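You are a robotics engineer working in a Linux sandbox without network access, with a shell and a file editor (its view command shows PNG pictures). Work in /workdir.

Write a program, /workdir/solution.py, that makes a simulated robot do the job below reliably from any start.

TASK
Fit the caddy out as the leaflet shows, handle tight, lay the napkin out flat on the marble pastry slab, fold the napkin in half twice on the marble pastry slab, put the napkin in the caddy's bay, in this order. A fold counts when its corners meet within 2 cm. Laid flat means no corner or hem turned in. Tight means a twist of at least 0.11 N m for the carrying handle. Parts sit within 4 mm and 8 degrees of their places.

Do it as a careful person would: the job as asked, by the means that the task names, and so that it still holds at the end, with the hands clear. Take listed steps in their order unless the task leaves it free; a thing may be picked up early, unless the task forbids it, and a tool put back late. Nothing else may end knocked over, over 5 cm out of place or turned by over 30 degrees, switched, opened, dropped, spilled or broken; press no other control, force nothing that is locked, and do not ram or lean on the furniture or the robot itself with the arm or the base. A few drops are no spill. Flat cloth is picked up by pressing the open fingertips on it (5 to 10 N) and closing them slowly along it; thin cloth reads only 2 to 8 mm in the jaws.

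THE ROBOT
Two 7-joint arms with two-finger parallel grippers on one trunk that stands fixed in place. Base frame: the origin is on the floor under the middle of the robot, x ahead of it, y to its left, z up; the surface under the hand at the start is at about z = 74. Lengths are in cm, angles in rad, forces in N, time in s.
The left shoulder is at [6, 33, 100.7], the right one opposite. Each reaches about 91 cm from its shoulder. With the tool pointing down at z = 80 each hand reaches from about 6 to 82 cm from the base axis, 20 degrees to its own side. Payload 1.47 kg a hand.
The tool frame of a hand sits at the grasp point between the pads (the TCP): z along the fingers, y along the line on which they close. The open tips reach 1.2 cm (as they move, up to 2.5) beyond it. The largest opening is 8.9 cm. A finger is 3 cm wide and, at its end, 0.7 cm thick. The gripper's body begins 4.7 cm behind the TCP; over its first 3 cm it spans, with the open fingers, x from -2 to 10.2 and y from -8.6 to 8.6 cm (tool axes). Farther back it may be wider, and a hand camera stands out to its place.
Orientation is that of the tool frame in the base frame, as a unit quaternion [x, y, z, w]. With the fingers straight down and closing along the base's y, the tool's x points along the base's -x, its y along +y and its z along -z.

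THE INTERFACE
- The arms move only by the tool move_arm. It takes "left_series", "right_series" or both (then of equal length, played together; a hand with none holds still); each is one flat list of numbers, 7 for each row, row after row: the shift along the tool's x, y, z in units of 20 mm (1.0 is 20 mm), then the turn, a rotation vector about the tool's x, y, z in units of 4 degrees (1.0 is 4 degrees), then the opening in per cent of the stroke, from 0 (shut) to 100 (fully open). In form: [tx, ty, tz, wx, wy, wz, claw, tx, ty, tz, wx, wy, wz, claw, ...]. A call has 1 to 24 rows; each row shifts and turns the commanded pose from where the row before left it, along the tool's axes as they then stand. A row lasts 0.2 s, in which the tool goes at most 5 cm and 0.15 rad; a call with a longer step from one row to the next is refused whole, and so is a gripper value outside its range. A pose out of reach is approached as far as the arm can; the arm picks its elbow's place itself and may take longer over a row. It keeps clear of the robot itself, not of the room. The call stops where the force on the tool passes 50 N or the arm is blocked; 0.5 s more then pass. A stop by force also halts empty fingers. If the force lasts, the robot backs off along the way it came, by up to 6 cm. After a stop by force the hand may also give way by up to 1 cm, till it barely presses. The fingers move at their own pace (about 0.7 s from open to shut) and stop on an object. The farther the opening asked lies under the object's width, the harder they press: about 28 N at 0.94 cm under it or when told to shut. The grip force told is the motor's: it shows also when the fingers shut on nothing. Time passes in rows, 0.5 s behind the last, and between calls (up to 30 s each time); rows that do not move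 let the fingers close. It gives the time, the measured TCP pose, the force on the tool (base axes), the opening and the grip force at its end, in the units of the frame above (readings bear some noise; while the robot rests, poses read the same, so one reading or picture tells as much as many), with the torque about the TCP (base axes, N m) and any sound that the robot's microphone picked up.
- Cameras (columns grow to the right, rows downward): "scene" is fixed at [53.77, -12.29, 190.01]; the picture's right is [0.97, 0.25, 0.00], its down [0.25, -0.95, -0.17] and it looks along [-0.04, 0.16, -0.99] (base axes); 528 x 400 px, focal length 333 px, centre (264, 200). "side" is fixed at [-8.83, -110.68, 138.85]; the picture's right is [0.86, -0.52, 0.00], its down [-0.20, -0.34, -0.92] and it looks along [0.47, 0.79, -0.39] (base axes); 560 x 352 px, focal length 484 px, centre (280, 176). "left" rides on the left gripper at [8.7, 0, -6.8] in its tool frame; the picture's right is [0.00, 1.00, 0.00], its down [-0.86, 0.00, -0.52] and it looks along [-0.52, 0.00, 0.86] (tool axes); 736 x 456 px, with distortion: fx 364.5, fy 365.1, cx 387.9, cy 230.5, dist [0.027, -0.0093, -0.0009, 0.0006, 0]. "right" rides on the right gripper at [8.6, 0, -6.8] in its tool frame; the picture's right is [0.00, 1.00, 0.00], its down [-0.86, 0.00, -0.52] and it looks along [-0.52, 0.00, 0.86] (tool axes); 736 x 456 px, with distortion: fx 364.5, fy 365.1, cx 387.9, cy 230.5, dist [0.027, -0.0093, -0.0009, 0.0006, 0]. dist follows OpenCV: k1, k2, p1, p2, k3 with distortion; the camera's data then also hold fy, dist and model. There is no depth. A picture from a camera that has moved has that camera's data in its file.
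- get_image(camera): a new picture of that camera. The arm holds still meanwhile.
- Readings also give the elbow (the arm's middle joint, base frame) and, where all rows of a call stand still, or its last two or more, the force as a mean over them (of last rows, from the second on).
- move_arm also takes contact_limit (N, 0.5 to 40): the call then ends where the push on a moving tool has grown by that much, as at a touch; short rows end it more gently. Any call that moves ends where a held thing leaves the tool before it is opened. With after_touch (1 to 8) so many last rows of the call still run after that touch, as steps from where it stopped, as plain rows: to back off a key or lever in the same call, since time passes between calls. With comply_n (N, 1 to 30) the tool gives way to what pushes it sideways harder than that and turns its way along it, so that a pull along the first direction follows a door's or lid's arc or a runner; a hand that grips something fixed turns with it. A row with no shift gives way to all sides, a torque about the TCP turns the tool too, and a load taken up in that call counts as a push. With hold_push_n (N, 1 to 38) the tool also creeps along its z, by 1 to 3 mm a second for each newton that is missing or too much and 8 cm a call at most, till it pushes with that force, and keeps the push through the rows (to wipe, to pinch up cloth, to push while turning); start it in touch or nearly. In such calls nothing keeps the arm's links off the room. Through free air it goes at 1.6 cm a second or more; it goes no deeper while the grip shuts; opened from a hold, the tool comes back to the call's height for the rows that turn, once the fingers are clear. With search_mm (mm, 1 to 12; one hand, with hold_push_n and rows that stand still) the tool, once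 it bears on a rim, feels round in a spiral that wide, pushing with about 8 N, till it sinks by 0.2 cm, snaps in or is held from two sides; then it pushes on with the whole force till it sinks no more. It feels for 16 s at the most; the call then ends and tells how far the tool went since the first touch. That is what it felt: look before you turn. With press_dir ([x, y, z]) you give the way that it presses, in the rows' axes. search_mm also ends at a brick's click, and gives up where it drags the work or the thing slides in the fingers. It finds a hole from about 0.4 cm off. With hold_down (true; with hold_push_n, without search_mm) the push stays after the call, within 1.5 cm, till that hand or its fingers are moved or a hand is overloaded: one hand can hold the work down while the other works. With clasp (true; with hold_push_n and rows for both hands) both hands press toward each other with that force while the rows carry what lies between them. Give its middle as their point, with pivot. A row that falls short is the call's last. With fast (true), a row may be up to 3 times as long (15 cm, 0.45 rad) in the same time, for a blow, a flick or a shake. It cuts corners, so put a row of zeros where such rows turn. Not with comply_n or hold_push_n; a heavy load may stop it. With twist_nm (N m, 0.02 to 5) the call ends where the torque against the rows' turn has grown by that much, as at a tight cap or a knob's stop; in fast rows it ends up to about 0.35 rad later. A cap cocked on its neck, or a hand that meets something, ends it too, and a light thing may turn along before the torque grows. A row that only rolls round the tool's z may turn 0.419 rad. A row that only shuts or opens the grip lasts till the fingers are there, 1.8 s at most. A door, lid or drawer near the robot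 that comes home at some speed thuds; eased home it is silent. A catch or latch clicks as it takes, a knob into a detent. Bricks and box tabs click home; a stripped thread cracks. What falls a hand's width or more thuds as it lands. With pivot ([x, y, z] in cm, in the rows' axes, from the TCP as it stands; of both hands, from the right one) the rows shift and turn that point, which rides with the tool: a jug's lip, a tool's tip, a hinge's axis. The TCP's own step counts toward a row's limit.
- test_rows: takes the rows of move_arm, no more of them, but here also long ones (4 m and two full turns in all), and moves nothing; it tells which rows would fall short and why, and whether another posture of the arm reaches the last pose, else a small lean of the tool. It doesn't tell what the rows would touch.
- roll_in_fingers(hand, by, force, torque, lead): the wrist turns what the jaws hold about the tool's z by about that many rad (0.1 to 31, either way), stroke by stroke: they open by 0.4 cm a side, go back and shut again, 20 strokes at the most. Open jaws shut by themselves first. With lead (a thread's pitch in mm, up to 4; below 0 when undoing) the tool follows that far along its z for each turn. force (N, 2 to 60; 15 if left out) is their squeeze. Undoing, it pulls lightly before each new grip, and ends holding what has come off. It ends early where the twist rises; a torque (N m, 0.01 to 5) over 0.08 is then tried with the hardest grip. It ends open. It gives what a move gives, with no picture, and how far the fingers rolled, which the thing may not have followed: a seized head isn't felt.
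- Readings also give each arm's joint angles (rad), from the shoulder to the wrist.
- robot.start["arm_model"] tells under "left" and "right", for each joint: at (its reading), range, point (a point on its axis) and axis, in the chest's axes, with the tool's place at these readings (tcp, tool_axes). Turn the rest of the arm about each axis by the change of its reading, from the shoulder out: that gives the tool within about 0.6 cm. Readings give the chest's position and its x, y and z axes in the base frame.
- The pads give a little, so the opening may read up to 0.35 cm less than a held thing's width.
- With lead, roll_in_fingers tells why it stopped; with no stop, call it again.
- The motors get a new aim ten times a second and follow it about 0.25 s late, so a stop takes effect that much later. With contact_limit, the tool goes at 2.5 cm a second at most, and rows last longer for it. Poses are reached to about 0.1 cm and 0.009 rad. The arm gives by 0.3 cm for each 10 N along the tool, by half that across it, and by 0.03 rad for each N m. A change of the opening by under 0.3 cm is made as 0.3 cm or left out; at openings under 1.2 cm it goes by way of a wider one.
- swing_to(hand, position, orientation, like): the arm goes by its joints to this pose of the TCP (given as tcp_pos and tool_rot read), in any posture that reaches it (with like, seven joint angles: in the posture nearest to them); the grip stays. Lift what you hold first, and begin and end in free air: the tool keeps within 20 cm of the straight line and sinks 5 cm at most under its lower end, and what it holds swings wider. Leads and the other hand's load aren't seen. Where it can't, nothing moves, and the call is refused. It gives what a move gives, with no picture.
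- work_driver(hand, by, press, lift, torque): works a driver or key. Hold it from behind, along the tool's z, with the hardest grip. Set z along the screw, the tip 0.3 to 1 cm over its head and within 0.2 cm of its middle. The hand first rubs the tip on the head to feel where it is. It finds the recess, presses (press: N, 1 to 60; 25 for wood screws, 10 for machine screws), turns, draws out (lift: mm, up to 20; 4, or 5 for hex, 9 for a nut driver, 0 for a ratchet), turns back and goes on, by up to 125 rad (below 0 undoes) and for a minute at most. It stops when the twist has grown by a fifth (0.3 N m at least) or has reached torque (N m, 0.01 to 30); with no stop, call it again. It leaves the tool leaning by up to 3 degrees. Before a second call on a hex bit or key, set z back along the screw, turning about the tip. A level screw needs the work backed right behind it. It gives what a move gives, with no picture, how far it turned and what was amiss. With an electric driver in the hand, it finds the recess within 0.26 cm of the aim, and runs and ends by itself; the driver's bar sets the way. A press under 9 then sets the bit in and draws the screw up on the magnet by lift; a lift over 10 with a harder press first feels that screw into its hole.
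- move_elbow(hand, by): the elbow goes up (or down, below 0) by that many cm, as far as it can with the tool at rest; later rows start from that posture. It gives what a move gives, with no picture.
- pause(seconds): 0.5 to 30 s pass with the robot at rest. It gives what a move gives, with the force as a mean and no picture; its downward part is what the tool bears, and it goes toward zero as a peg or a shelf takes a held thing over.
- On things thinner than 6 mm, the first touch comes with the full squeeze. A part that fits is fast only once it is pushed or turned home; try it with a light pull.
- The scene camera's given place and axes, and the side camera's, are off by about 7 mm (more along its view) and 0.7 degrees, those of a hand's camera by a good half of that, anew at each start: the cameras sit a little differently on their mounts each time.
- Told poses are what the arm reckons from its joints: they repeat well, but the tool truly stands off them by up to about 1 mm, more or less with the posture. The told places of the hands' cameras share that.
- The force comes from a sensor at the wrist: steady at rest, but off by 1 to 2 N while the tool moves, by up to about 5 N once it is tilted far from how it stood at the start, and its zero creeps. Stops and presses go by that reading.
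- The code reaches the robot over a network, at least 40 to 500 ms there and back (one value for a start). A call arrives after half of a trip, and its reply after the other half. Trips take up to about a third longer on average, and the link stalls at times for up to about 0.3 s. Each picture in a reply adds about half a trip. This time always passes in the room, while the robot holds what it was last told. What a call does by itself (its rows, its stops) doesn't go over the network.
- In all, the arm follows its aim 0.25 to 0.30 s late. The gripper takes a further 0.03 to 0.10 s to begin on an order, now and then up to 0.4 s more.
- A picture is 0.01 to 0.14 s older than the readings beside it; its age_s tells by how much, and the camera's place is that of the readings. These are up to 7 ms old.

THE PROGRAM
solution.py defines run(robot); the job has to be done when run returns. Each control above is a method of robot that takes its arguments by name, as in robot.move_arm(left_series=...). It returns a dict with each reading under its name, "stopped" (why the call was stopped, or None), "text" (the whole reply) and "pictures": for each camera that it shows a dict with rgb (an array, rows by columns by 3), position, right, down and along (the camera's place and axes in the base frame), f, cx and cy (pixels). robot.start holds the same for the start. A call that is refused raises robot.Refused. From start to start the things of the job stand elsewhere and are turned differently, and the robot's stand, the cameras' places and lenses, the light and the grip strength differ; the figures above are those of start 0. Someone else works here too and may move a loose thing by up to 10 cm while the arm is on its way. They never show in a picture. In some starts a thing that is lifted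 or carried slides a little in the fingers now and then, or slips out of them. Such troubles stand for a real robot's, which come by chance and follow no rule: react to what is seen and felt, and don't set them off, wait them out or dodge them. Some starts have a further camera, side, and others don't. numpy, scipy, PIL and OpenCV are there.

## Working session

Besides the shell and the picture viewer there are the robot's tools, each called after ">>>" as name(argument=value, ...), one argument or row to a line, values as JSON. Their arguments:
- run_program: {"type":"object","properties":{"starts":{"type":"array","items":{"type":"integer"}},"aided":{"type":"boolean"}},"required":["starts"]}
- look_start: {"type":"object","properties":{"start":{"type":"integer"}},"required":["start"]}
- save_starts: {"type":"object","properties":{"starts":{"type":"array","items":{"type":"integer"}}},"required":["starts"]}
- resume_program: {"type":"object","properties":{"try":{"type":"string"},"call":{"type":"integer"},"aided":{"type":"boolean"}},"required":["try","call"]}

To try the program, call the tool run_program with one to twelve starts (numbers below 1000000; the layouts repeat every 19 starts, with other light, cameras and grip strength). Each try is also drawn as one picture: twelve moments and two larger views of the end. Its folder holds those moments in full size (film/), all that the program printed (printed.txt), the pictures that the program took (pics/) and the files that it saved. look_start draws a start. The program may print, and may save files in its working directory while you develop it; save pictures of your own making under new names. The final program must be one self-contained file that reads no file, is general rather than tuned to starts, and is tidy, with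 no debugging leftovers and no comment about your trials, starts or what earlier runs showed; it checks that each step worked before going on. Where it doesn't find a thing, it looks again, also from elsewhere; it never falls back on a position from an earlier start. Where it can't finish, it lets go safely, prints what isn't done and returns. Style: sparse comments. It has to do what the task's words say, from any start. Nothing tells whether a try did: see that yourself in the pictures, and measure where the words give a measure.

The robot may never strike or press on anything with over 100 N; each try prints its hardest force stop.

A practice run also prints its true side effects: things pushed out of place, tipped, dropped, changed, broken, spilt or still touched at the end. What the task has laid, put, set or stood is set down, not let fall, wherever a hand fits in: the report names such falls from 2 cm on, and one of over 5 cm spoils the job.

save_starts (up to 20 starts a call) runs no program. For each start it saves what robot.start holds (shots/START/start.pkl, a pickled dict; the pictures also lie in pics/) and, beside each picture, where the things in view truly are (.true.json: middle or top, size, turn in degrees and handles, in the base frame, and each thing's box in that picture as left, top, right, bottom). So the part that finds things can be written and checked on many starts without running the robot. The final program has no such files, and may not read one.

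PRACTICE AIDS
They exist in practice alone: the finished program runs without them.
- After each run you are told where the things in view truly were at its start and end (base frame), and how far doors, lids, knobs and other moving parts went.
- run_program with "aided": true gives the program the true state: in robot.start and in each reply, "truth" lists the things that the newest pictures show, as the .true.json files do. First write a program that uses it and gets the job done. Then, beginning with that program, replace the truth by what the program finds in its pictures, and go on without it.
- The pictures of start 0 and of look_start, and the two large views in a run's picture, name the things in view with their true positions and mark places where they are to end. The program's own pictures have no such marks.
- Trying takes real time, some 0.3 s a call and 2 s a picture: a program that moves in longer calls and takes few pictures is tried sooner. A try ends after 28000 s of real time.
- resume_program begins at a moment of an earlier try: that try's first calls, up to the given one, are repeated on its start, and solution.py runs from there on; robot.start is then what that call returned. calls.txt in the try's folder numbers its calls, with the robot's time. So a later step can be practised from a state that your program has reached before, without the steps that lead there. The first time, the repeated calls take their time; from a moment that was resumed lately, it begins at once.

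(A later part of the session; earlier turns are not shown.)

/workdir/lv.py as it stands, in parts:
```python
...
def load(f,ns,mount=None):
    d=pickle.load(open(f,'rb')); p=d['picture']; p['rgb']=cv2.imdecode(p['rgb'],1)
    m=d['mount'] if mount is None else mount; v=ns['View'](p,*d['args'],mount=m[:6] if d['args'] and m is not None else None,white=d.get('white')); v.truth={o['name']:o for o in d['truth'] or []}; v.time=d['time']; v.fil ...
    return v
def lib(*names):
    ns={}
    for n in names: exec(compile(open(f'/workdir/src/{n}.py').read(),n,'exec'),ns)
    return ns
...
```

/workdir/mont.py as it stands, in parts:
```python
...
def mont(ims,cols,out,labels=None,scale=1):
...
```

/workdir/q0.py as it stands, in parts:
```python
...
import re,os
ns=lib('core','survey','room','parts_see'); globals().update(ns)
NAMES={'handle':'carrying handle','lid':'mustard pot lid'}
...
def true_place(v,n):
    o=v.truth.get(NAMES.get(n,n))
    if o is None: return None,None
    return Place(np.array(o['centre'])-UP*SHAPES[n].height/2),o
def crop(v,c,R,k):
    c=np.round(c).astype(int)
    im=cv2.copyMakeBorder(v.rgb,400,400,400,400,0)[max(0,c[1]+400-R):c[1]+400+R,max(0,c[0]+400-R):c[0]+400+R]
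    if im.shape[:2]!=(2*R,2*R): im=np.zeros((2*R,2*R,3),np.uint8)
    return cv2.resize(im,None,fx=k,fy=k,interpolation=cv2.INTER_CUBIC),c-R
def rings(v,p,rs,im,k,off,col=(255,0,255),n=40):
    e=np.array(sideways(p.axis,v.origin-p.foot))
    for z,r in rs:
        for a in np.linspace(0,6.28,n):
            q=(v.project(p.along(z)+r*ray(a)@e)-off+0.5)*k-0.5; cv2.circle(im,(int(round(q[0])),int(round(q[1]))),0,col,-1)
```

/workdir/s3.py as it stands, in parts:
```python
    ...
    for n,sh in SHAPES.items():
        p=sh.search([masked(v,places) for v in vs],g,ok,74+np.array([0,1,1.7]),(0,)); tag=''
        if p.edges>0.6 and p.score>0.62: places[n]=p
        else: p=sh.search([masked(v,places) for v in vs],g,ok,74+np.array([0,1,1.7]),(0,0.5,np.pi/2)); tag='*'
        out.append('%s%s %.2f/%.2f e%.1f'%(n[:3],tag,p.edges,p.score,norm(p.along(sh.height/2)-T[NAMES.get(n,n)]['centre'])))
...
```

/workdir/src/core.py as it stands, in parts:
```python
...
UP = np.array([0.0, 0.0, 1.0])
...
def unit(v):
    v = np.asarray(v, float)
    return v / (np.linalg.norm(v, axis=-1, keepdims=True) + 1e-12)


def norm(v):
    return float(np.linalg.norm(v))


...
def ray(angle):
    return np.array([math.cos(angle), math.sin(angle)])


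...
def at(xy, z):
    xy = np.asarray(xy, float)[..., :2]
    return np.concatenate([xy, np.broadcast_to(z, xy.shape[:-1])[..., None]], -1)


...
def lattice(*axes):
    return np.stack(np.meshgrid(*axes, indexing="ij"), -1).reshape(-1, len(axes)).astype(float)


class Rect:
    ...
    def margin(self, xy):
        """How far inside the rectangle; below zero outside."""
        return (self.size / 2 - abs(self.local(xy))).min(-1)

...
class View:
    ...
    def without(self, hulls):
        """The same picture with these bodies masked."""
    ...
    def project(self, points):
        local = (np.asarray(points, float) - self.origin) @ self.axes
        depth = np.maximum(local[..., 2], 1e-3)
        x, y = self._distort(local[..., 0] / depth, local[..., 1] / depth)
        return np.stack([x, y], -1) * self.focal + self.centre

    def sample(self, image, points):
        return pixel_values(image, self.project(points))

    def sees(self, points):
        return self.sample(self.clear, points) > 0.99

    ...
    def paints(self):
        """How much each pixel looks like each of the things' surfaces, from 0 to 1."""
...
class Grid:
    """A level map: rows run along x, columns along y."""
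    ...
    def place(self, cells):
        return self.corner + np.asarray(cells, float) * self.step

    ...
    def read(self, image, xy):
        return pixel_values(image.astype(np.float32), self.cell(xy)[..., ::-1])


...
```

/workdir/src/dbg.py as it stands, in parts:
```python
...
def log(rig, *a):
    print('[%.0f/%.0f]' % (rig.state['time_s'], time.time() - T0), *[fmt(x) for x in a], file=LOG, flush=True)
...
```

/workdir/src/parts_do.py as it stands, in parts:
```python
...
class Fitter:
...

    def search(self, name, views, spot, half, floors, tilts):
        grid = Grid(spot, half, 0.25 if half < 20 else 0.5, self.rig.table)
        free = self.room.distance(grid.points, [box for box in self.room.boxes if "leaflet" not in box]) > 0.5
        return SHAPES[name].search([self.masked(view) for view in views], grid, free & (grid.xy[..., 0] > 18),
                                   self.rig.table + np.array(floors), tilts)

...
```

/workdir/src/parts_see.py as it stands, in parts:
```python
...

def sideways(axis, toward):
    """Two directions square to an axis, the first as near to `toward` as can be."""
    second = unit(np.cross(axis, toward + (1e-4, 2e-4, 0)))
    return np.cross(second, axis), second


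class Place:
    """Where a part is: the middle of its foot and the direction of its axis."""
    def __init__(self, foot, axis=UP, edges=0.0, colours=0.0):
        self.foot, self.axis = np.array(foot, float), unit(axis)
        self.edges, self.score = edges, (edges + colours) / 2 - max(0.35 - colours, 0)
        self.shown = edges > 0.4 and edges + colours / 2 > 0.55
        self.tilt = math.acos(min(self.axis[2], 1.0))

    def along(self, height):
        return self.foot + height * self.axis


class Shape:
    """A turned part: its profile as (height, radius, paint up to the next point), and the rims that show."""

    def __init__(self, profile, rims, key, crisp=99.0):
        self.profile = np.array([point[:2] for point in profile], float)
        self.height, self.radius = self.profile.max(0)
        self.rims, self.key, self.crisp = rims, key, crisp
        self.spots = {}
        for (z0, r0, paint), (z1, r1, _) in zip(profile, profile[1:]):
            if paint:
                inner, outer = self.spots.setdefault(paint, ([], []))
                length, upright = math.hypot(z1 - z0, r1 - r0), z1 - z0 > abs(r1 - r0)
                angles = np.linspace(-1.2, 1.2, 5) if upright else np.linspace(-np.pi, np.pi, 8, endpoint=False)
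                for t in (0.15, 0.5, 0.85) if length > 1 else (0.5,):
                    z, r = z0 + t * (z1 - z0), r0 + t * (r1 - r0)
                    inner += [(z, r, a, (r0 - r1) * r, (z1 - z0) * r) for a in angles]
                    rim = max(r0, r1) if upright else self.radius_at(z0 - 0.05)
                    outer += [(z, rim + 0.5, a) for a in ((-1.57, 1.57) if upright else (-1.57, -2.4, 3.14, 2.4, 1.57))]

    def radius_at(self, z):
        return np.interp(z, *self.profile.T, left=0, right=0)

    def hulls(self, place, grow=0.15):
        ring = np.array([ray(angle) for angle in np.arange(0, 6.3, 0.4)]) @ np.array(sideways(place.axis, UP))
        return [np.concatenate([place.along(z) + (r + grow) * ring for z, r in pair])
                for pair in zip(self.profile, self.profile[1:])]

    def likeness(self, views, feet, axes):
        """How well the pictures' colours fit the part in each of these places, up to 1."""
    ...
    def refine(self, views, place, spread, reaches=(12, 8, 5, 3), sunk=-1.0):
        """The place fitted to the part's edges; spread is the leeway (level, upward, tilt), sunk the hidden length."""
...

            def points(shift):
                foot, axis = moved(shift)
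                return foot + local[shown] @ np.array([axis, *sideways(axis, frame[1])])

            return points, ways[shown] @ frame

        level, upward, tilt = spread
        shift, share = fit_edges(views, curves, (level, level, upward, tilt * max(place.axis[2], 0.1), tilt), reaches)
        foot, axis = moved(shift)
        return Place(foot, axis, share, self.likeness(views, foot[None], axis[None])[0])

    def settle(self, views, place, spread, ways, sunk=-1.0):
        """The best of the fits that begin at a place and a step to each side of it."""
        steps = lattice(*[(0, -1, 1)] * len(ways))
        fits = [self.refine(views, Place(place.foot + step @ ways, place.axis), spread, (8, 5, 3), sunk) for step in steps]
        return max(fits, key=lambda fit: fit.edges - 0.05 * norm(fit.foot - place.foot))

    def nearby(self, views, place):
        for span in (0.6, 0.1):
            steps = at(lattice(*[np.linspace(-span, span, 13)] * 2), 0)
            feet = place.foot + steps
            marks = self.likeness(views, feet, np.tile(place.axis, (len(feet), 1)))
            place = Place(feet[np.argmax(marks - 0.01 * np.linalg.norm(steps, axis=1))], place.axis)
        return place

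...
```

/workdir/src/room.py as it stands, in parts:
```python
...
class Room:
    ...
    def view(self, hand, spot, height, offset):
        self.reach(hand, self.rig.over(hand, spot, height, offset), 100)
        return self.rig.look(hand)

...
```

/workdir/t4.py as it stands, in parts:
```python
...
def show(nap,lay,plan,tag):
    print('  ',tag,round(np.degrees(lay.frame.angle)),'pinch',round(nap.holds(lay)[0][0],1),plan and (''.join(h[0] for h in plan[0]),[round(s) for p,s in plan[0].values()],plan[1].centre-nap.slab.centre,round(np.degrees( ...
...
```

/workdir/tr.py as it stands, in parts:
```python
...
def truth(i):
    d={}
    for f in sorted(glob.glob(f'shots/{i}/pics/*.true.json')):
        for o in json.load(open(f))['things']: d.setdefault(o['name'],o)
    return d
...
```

View /tmp/a.png

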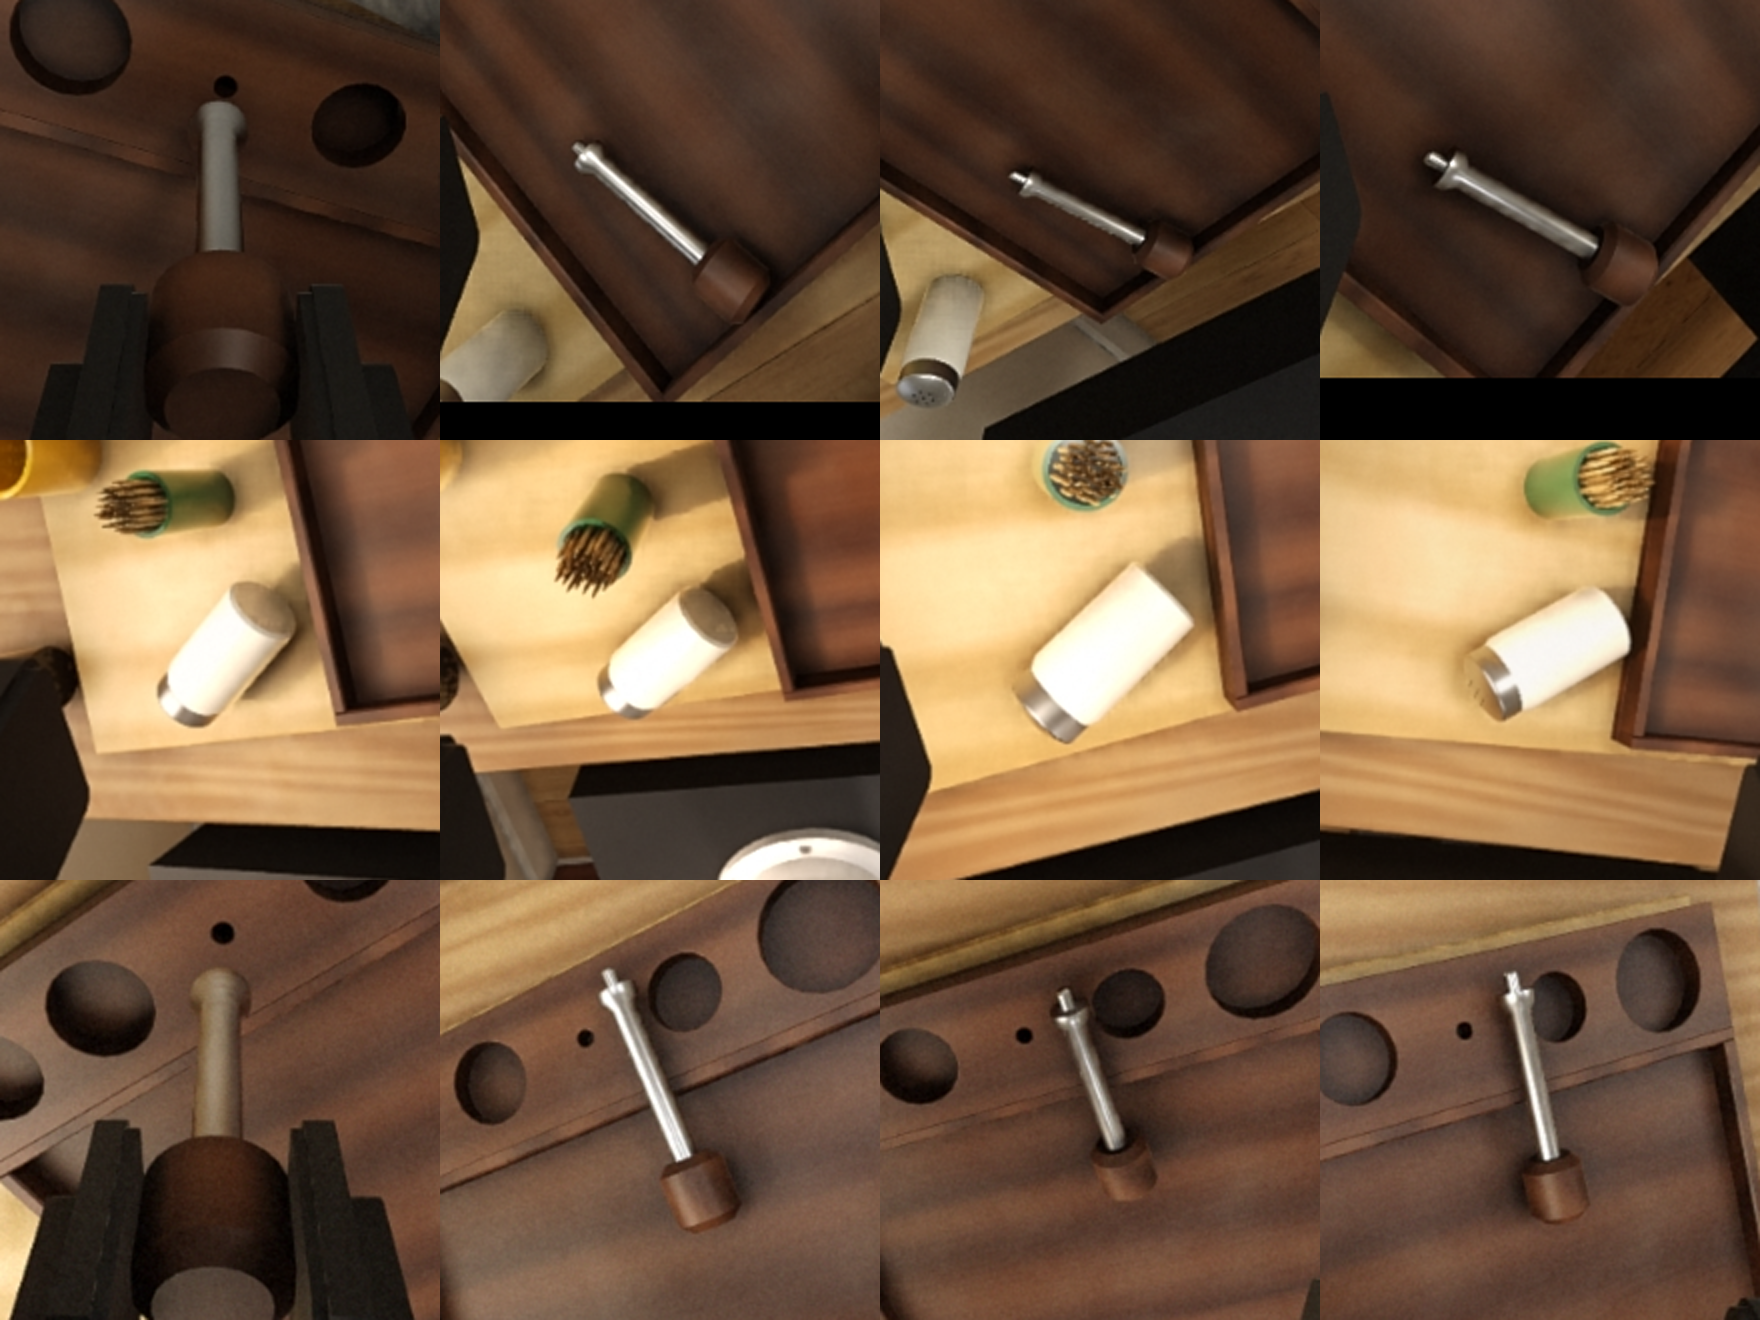

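```bash
cd /workdir && cat > ed.py <<'E'
def sub(f,a,b,n=1):
    f='/workdir/src/'+f+'.py'; s=open(f).read(); assert s.count(a)>=1,(f,a); open(f,'w').write(s.replace(a,b,n))
def between(f,a,b,new):
    f='/workdir/src/'+f+'.py'; s=open(f).read(); i=s.index(a); j=s.index(b,i) if b else len(s); open(f,'w').write(s[:i]+new+s[j:])
E
python3 - <<'E'
from ed import *
P='parts_see'
sub(P,'self.edges, self.score = edges, (edges + colours) / 2 - max(0.35 - colours, 0)','self.edges, self.score = edges, 0.75 * edges + 0.25 * colours - max(0.25 - colours, 0)')
sub(P,'tilt * max(place.axis[2], 0.1)','tilt * max(place.axis[2], 0.4)')
between(P,'    """A turned part','        self.spots = {}','''    """A turned part: its profile as (height, radius, paint up to the next point), and the rims that show.

    key is the (height, paint) that marks it standing, bar the (from, to, paint) that marks it lying.
    """

    def __init__(self, profile, rims, key, bar, crisp=99.0):
        self.profile = np.array([point[:2] for point in profile], float)
        self.height, self.radius = self.profile.max(0)
        self.rims, self.key, self.bar, self.crisp = rims, key, bar, crisp
''')
between(P,'    def search(',None,'''    def standing(self, views, grid, allowed, floor, tilt):
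        """Likely places of the part on a floor, upright or at a tilt."""
        height, paint = self.key
        z = floor + height * math.cos(tilt) + 0.3 * self.radius * math.sin(tilt)
        mark, seen = paint_map(views, paint, at(grid.xy, z), 9)
        mark = (mark - 0.8 * cv2.blur(mark, (int(7 / grid.step),) * 2)) * allowed * seen
        cells = peaks(mark, 2.5 / grid.step, 12 if tilt else 40)
        points = at(grid.xy[cells][:, None] + lattice(*[(-0.5, 0, 0.5)] * 2), z).reshape(-1, 3)
        angles = np.linspace(0, 2 * np.pi, 1 + int(20 * math.sin(tilt)), False)
        axes = np.tile([at(math.sin(tilt) * ray(angle), math.cos(tilt)) for angle in angles], (len(points), 1))
        feet = np.repeat(points, len(angles), 0) - height * axes
        marks = self.likeness(views, feet, axes) + 0.4 * np.repeat(mark[cells], 9 * len(angles))
        for _ in range(2 if tilt else 3):
            best = np.argmax(marks)
            marks[np.linalg.norm(feet - feet[best], axis=1) < 2.5] = -1
            yield self.refine(views, self.nearby(views, Place(feet[best], axes[best])),
                              (1.0, 0.5, 0.2 if tilt else 0.002), (7, 5, 3.5, 2.5))

    def lying(self, views, grid, allowed, floor):
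        """Likely places of the part on its side."""
        start, end, paint = self.bar
        middle, z = (start + end) / 2, floor + self.radius
        mark, seen = paint_map(views, paint, at(grid.xy, z), 1)
        window, angles, marks = Grid((0, 0), 5, grid.step, 0), np.arange(0, np.pi, 0.1), []
        for angle in angles:
            depth = Rect((0, 0), angle, (end - start, 2 * self.radius_at(middle))).margin(window.xy)
            inner, outer = depth > 0, abs(depth + 0.6) < 0.45
            marks.append(cv2.filter2D(mark, -1, inner / inner.sum() - outer / outer.sum()) * allowed * seen)
        cells = peaks(np.max(marks, 0), 3 / grid.step, 2)
        for xy, angle in zip(grid.xy[cells], angles[np.argmax(marks, 0)[cells]]):
            for axis, shift in itertools.product((at(ray(angle), 0), at(-ray(angle), 0)), (-0.5, 0, 0.5)):
                yield self.refine(views, Place(at(xy, z) + (shift - middle) * axis, axis), (1.0, 0.5, 0.2), (10, 7, 5, 3.5, 2.5))

    def search(self, views, grid, allowed, floors, upright):
        """The part's likeliest place within a map."""
        found = []
        for floor in floors:
            found += self.standing(views, grid, allowed, floor, 0)
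            if not upright:
                found += [*self.standing(views, grid, allowed, floor, 0.5), *self.lying(views, grid, allowed, floor)]
        return max(found, key=lambda place: place.score - 0.04 * (place.tilt > 0.02))


def shaker(paint, bar):
    return Shape([(0.06, 1.685, paint), (5.2, 1.685, None), (5.33, 1.49, "silver"), (6.24, 1.49, "silver"), (6.6, 0, None)],
                 [(5.33, 1.49), (6.24, 1.49)], (6.2, "silver"), bar)


SHAPES = {
    "handle": Shape([(0, 0.3, None), (0.8, 0.3, None), (0.801, 0.8, None), (1.15, 0.8, None), (1.151, 0.48, None),
                     (7.7, 0.48, None), (8.1, 1.285, "walnut"), (10.13, 1.285, "walnut"), (10.6, 0.9, "walnut"),
                     (10.601, 0, None)], [], (9.4, "walnut"), (0.2, 7.7, "silver")),
    "salt shaker": shaker("cream", (0, 6.2, "silver")),
    "pepper shaker": shaker("black", (0, 5.2, "black")),
    "toothpick holder": Shape([(0.05, 1.37, "green"), (4.53, 1.37, None), (4.531, 1.0, None), (6.0, 0.95, "dark"),
                               (6.2, 0, None)], [(4.53, 1.14)], (5.2, "dark"), (0, 4.5, "green"), 4.53),
    "mustard pot": Shape([(0.03, 2.19, "yellow"), (4.18, 2.19, "yellow"), (4.19, 1.87, "dark"), (4.2, 0, None)],
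                         [(4.19, 1.87)], (3.8, "dark"), (0, 4.2, "yellow"), 4.18),
    "lid": Shape([(0, 1.8, None), (0.62, 1.8, None), (0.621, 2.2, None), (0.8, 2.2, "yellow"), (1.15, 0.7, None),
                  (2.45, 0.7, None), (2.69, 0.52, None), (2.7, 0, None)], [(2.45, 0.7)], (1.0, "yellow"), (0, 1.2, "yellow"))}
''')
sub(P,'def sideways(','''def paint_map(views, paint, points, blur):
    """How much these points show a paint, and whether two pictures have them in sight."""
    seen = sum(view.sample(view.clear, points) for view in views)
    marks = sum(view.sample(cv2.blur(view.paints[paint] * view.clear, (blur, blur)), points) for view in views)
    return marks / np.maximum(seen, 2), seen > 1.5


def peaks(marks, apart, count):
    tops = np.where(marks == ndimage.maximum_filter(marks, int(apart)), marks, -1)
    return np.unravel_index(np.argsort(-tops.ravel())[:count], marks.shape)


def sideways(''')
E
sed -i 's/,(0,)); tag/,True); tag/; s/,(0,0.5,np.pi\/2))/,False)/g' s3.py
cat > s4.py <<'E'
from q0 import *
import time
for run,s,n,kss in (('011',22,'handle',(25,28,31,34,37,40)),('011',44,'salt shaker',(27,30,33,36,39,42)),('011',63,'handle',(23,26,29,32,35)),('011',44,'pepper shaker',(12,15)),('011',63,'pepper shaker',(12,15)),('009',25,'pepper shaker',(12,15,27,30))):
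  for k in kss:
    vs=[load(f'runs/{run}_start{s}/view_{j:03d}_left.pkl',ns) for j in (k-2,k-1,k)]; T={}
    for v in vs: T.update(v.truth)
    if NAMES.get(n,n) not in T: continue
    others={m:Place(np.array(T[NAMES.get(m,m)]['centre'])-UP*SHAPES[m].height/2) for m in SHAPES if m!=n and NAMES.get(m,m) in T and T[NAMES.get(m,m)]['tilt']<5}
    vs=[v.without([h for m,p in others.items() for h in SHAPES[m].hulls(p)]) for v in vs]
    c=np.array(T[NAMES.get(n,n)]['centre']); wide=vs[0].origin[2]>112; t=time.time()
    g=Grid(c[:2]+(3.1,-4.2),36 if wide else 14,0.5 if wide else 0.25,74)
    p=SHAPES[n].search(vs,g,g.xy[...,0]>18,74+np.array([0,1,1.7] if wide else [0,1,1.6,2.8]),False)
    print(s,n,k,'wide' if wide else 'near',np.round(p.along(SHAPES[n].height/2)-c,2),round(np.degrees(p.tilt)),T[NAMES.get(n,n)]['tilt'],np.round(p.axis,2),'%.2f %.2f t%.1f'%(p.edges,p.score,time.time()-t),[bool(v.sees(c)) for v in vs])
E
python3 s4.py
```

```text
22 handle 25 near [-0.09 -0.03 -0.15] 87 86 [-0.95 -0.32  0.05] 0.54 0.49 t1.7 [True, True, True]
22 handle 28 wide [-0.08  0.06  0.1 ] 89 86 [-0.94 -0.34  0.02] 0.59 0.53 t1.3 [True, True, True]
22 handle 31 near [ 0.02  0.04 -0.23] 85 86 [-0.94 -0.33  0.09] 0.62 0.56 t1.7 [True, True, True]
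22 handle 34 wide [-0.09 -0.05 -0.19] 86 86 [-0.94 -0.34  0.07] 0.58 0.51 t1.3 [True, True, True]
22 handle 37 near [ 0.02  0.04 -0.24] 85 86 [-0.94 -0.33  0.09] 0.63 0.57 t1.7 [True, True, True]
22 handle 40 wide [-3.75  5.47  1.52] 0 86 [0. 0. 1.] 0.43 0.48 t1.3 [True, True, True]
44 salt shaker 27 near [ 0.17 -0.09 -0.08] 92 90 [-0.63  0.78 -0.04] 0.90 0.80 t1.8 [True, True, True]
44 salt shaker 30 wide [ 0.27 -0.05 -0.1 ] 91 90 [-0.63  0.78 -0.02] 0.80 0.73 t1.4 [True, True, True]
44 salt shaker 33 near [ 0.19 -0.03 -0.06] 91 90 [-0.63  0.78 -0.02] 0.83 0.73 t1.8 [True, True, True]
44 salt shaker 36 wide [ 0.09 -0.09 -0.31] 91 90 [-0.62  0.78 -0.02] 0.87 0.78 t1.4 [True, True, True]
44 salt shaker 39 near [ 0.21 -0.02 -0.07] 91 90 [-0.63  0.78 -0.01] 0.81 0.71 t1.8 [True, True, True]
44 salt shaker 42 wide [ 0.32  0.1  -0.17] 90 90 [-0.62  0.79 -0.  ] 0.85 0.75 t1.4 [True, True, True]
63 handle 23 near [ 0.08  0.01 -0.27] 93 95 [-0.99 -0.09 -0.06] 0.65 0.56 t1.7 [True, True, True]
63 handle 26 wide [ 0.08  0.11 -0.17] 95 95 [-0.99 -0.09 -0.08] 0.68 0.58 t1.3 [True, True, True]
63 handle 29 near [-5.54 -2.47  1.83] 27 95 [-0.33 -0.31  0.89] 0.35 0.42 t1.7 [False, False, False]
63 handle 32 wide [15.9  -3.43  1.19] 26 95 [-0.43 -0.01  0.9 ] 0.63 0.67 t1.3 [True, True, True]
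63 handle 35 near [ 0.09  0.04 -0.12] 94 95 [-0.99 -0.09 -0.07] 0.62 0.55 t1.7 [True, True, True]
44 pepper shaker 12 wide [ 0.25 -0.08 -0.05] 91 90 [-0.09  1.   -0.03] 0.79 0.68 t1.4 [True, True, True]
44 pepper shaker 15 near [ 0.23  0.08 -0.06] 90 90 [-0.07  1.    0.  ] 0.75 0.64 t1.8 [True, True, True]
63 pepper shaker 12 wide [ 0.13  0.24 -0.02] 91 90 [-0.08  1.   -0.01] 0.76 0.67 t1.4 [True, True, True]
63 pepper shaker 15 near [ 0.01  0.24 -0.13] 90 90 [-0.07  1.   -0.  ] 0.77 0.66 t1.9 [True, True, True]
25 pepper shaker 12 wide [ 0.19 -0.17 -0.01] 92 90 [-0.09  1.   -0.03] 0.67 0.63 t1.4 [True, True, True]
25 pepper shaker 15 near [ 0.09 -0.15 -0.05] 91 90 [-0.08  1.   -0.02] 0.62 0.58 t1.8 [True, True, True]
25 pepper shaker 27 wide [ 0.2  -0.18  0.04] 92 90 [-0.09  1.   -0.04] 0.66 0.62 t1.4 [True, True, True]
25 pepper shaker 30 near [ 0.09 -0.17 -0.15] 91 90 [-0.07  1.   -0.01] 0.62 0.59 t1.8 [True, True, True]
```

```bash
cd /workdir && python3 - <<'E'
from ed import *
sub('parts_see','''            if not upright:
                found += [*self.standing(views, grid, allowed, floor, 0.5), *self.lying(views, grid, allowed, floor)]
''','''            if not upright:
                found += self.lying(views, grid, allowed, floor)
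            if not upright and self.height < 2.5 * self.radius:
                found += self.standing(views, grid, allowed, floor, 0.5)
''')
E
cat > s5.py <<'E'
from q0 import *
ims=[]
for s,k,ax in ((22,25,(-0.945,-0.32,0.07)),(63,23,(-0.99,-0.09,-0.085))):
    vs=[load(f'runs/011_start{s}/view_{j:03d}_left.pkl',ns) for j in (k-2,k-1,k)]; c=np.array(vs[0].truth['carrying handle']['centre']); sh=SHAPES['handle']
    p=sh.refine(vs,Place(c-5.3*unit(ax),ax),(1,0.5,0.2),(7,5,3.5,2.5)); print(p.edges)
    for v in vs:
        e=np.array(sideways(p.axis,v.origin-p.along(5)))
        Z,R=np.meshgrid(np.arange(-1,11.5,0.0125),np.arange(-1.7,1.7,0.0125)); im=v.sample(v.rgb,p.foot+Z[...,None]*p.axis+R[...,None]*e[1])
        im=np.clip((im/255.)**0.6*255,0,255).astype(np.uint8)
        for sg in (-1,1): cv2.polylines(im,[np.int32([((z+1)/0.0125,(sg*r+1.7)/0.0125) for z,r in sh.profile])],False,(0,255,0),1)
        ims.append(im[...,::-1])
mont(ims,2,'/tmp/a.png',scale=0.9)
E
python3 s5.py
```

```text
0.5038579709151709
0.6348668946939275
```

View /tmp/a.png

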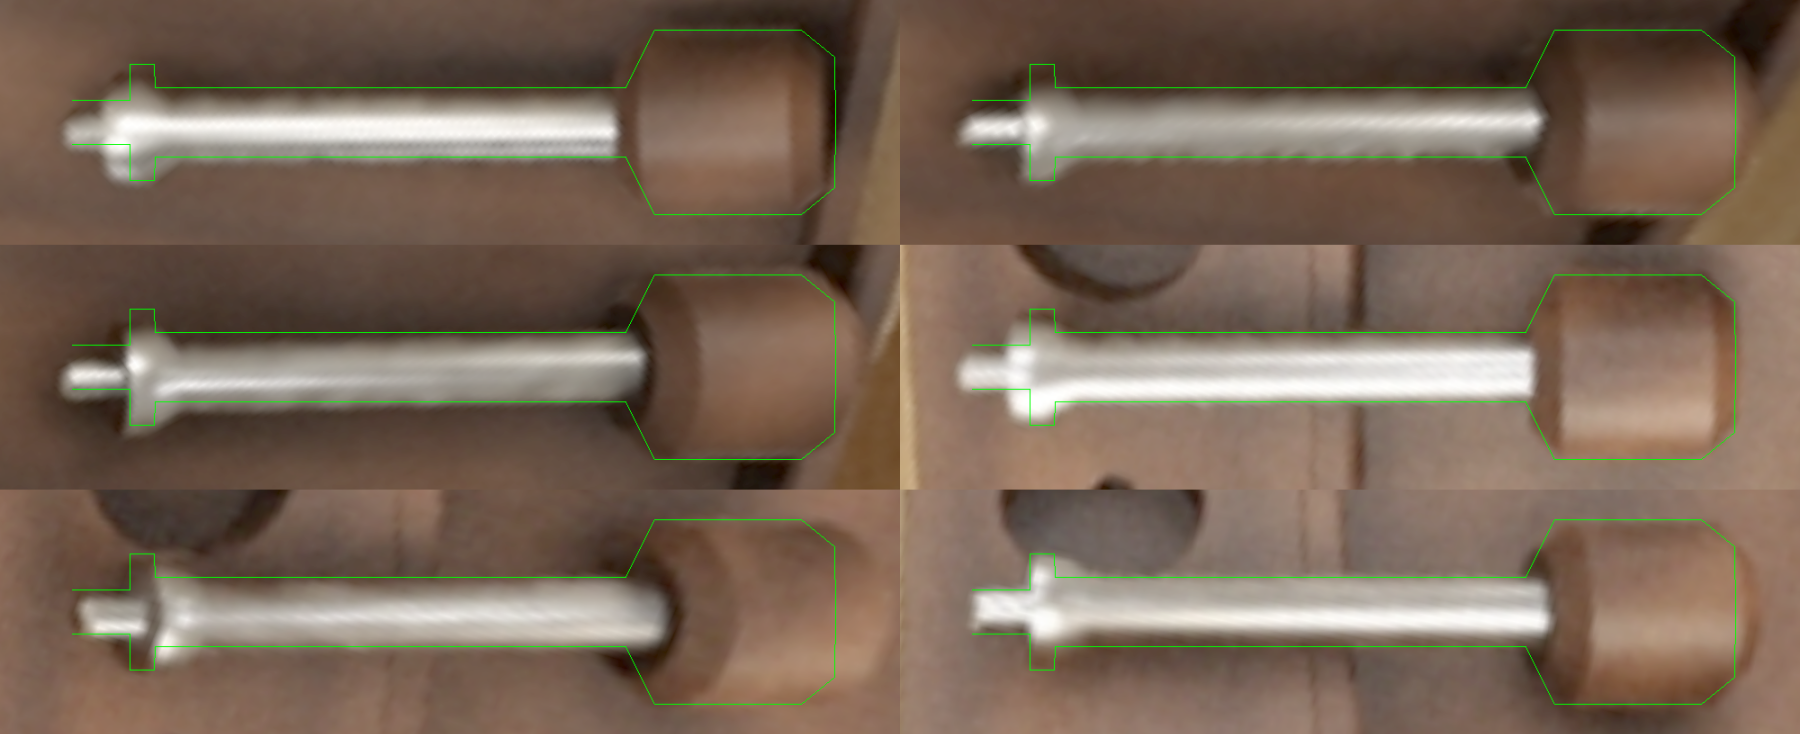

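```bash
cd /workdir && python3 - <<'E'
from ed import *
sub('parts_see','''(0.801, 0.8, None), (1.15, 0.8, None), (1.151, 0.48, None),
                     (7.7, 0.48, None), (8.1, 1.285, "walnut"),''','''(0.801, 0.78, None), (1.08, 0.78, None), (1.3, 0.5, None),
                     (7.7, 0.5, None), (7.701, 0.9, None), (8.15, 1.285, "walnut"),''')
E
cat > s6.py <<'E'
from q0 import *
sh=SHAPES['handle']; ims=[]
L=[('009',s) for s in (25,26,37,41,84,106,126,146,205,306)]+[('011',s) for s in (24,32,36,44,45,56,63)]
for run,s in L:
    txt=open(f'runs/{run}_start{s}/log.txt').read(); k=int(re.search(r'held (\d+) handle',txt)[1]); low=re.search(r'lowered \[.*?, .*?, (.*?)\]',txt)[1]
    v=load(f'runs/{run}_start{s}/view_{k:03d}_left.pkl',ns); p,o=true_place(v,'handle'); P,A=v.pose
    z=P[2]-2.45-8.0+0.0; e=Place(at(P,p.foot[2]))
    out=[]
    for spread in ((0.25,0.03,0.002),(0.25,0.03,0.015),(0.25,0.03,0.04)):
        q=sh.settle([v],e,spread,0.25*A.T[:1]); out.append('%s t%s %.2f'%(np.round(A.T@(q.foot-e.foot),2)[:2],np.round(A.T@q.axis,3)[:2],q.edges))
    print(s,low,'true',np.round(A.T@(p.foot-e.foot),2)[:2],o['tilt'],' | '.join(out))
    im,off=crop(v,v.project(q.along(1)),30,5); im=np.clip((im/255.)**0.6*255,0,255).astype(np.uint8); rings(v,q,[(1.08,0.78),(0.8,0.78)],im,5,off,(0,255,0)); ims.append(im[...,::-1])
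mont(ims,6,'/tmp/a.png',[s for _,s in L])
E
python3 s6.py
```

```text
25 0.25 true [ 0.01 -0.12] 1 [ 0.08 -0.01] t[-0.003 -0.003] 0.50 | [ 0.03 -0.09] t[0.007 0.009] 0.54 | [ 0.01 -0.14] t[0.012 0.017] 0.50
26 0.3 true [ 0.19 -0.02] 0 [ 0.05 -0.05] t[-0.004 -0.009] 0.63 | [ 0.03 -0.07] t[ 0.    -0.007] 0.63 | [ 0.03 -0.08] t[ 0.002 -0.005] 0.64
37 0.32 true [-0.04 -0.11] 1 [-0.04 -0.  ] t[ 0.006 -0.002] 0.63 | [-0.03 -0.04] t[0.005 0.005] 0.67 | [-0.03 -0.06] t[0.005 0.007] 0.70
41 0.26 true [0.09 0.14] 0 [0.05 0.01] t[-0.006  0.001] 0.62 | [0.04 0.01] t[-0.008  0.   ] 0.61 | [0.09 0.01] t[-0.06  -0.012] 0.61
84 0.3 true [ 0.02 -0.03] 1 [-0.02 -0.03] t[0.002 0.002] 0.62 | [ 0.03 -0.06] t[-0.005  0.008] 0.67 | [ 0.05 -0.08] t[-0.008  0.01 ] 0.66
106 0.27 true [-0.05 -0.04] 0 [-0.   -0.02] t[0.004 0.003] 0.95 | [-0.03 -0.01] t[0.008 0.001] 0.93 | [-0.05 -0.01] t[0.011 0.   ] 0.93
126 0.26 true [ 0.03 -0.05] 0 [-0.  0.] t[0.003 0.001] 0.55 | [-0.01  0.01] t[ 0.009 -0.001] 0.61 | [-0.03  0.01] t[ 0.013 -0.002] 0.60
146 0.71 true [ 0.04 -0.1 ] 1 [0.06 0.02] t[0.002 0.004] 0.60 | [-0.01  0.02] t[0.014 0.006] 0.68 | [-0.1   0.02] t[0.025 0.005] 0.71
205 0.74 true [ 0.13 -0.02] 0 [0.1  0.03] t[ 0.002 -0.001] 0.72 | [0.06 0.03] t[ 0.008 -0.002] 0.73 | [-0.03  0.05] t[ 0.019 -0.004] 0.74
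306 0.31 true [ 0.07 -0.09] 1 [ 0.01 -0.07] t[0.001 0.004] 0.59 | [-0.01 -0.09] t[0.002 0.015] 0.61 | [ 0.  -0.1] t[0.002 0.017] 0.63
24 0.33 true [0.01 0.01] 0 [0.04 0.02] t[ 0.006 -0.001] 0.87 | [0.01 0.01] t[0.011 0.   ] 0.84 | [-0.01  0.01] t[0.013 0.   ] 0.83
32 0.75 true [-0.03 -0.08] 1 [-0.04 -0.04] t[-0.001 -0.001] 0.71 | [-0.07 -0.1 ] t[0.002 0.009] 0.81 | [-0.08 -0.11] t[0.002 0.012] 0.77
36 0.31 true [-0.27 -0.03] 0 [-0.08  0.02] t[-0.004 -0.006] 0.38 | [-0.12 -0.02] t[ 0.004 -0.005] 0.41 | [-0.13 -0.02] t[ 0.007 -0.005] 0.40
44 0.28 true [-0.11 -0.09] 0 [-0.05  0.04] t[0.004 0.001] 0.80 | [-0.05  0.04] t[0.004 0.002] 0.80 | [-0.05  0.04] t[0.005 0.002] 0.81
45 0.69 true [ 0.01 -0.07] 1 [-0.04  0.02] t[0.    0.002] 0.52 | [-0.03 -0.02] t[-0.001  0.008] 0.56 | [-0.03 -0.03] t[-0.001  0.009] 0.56
56 0.33 true [-0.1   0.18] 0 [-0.03 -0.03] t[-0.002 -0.004] 0.66 | [-0.03 -0.02] t[ 0.01  -0.003] 0.77 | [-0.12 -0.04] t[ 0.021 -0.001] 0.73
63 0.79 true [-0.12  0.08] 1 [0.01 0.02] t[0.005 0.009] 0.71 | [-0.05  0.07] t[ 0.012 -0.002] 0.81 | [-0.13  0.08] t[ 0.017 -0.004] 0.83
```

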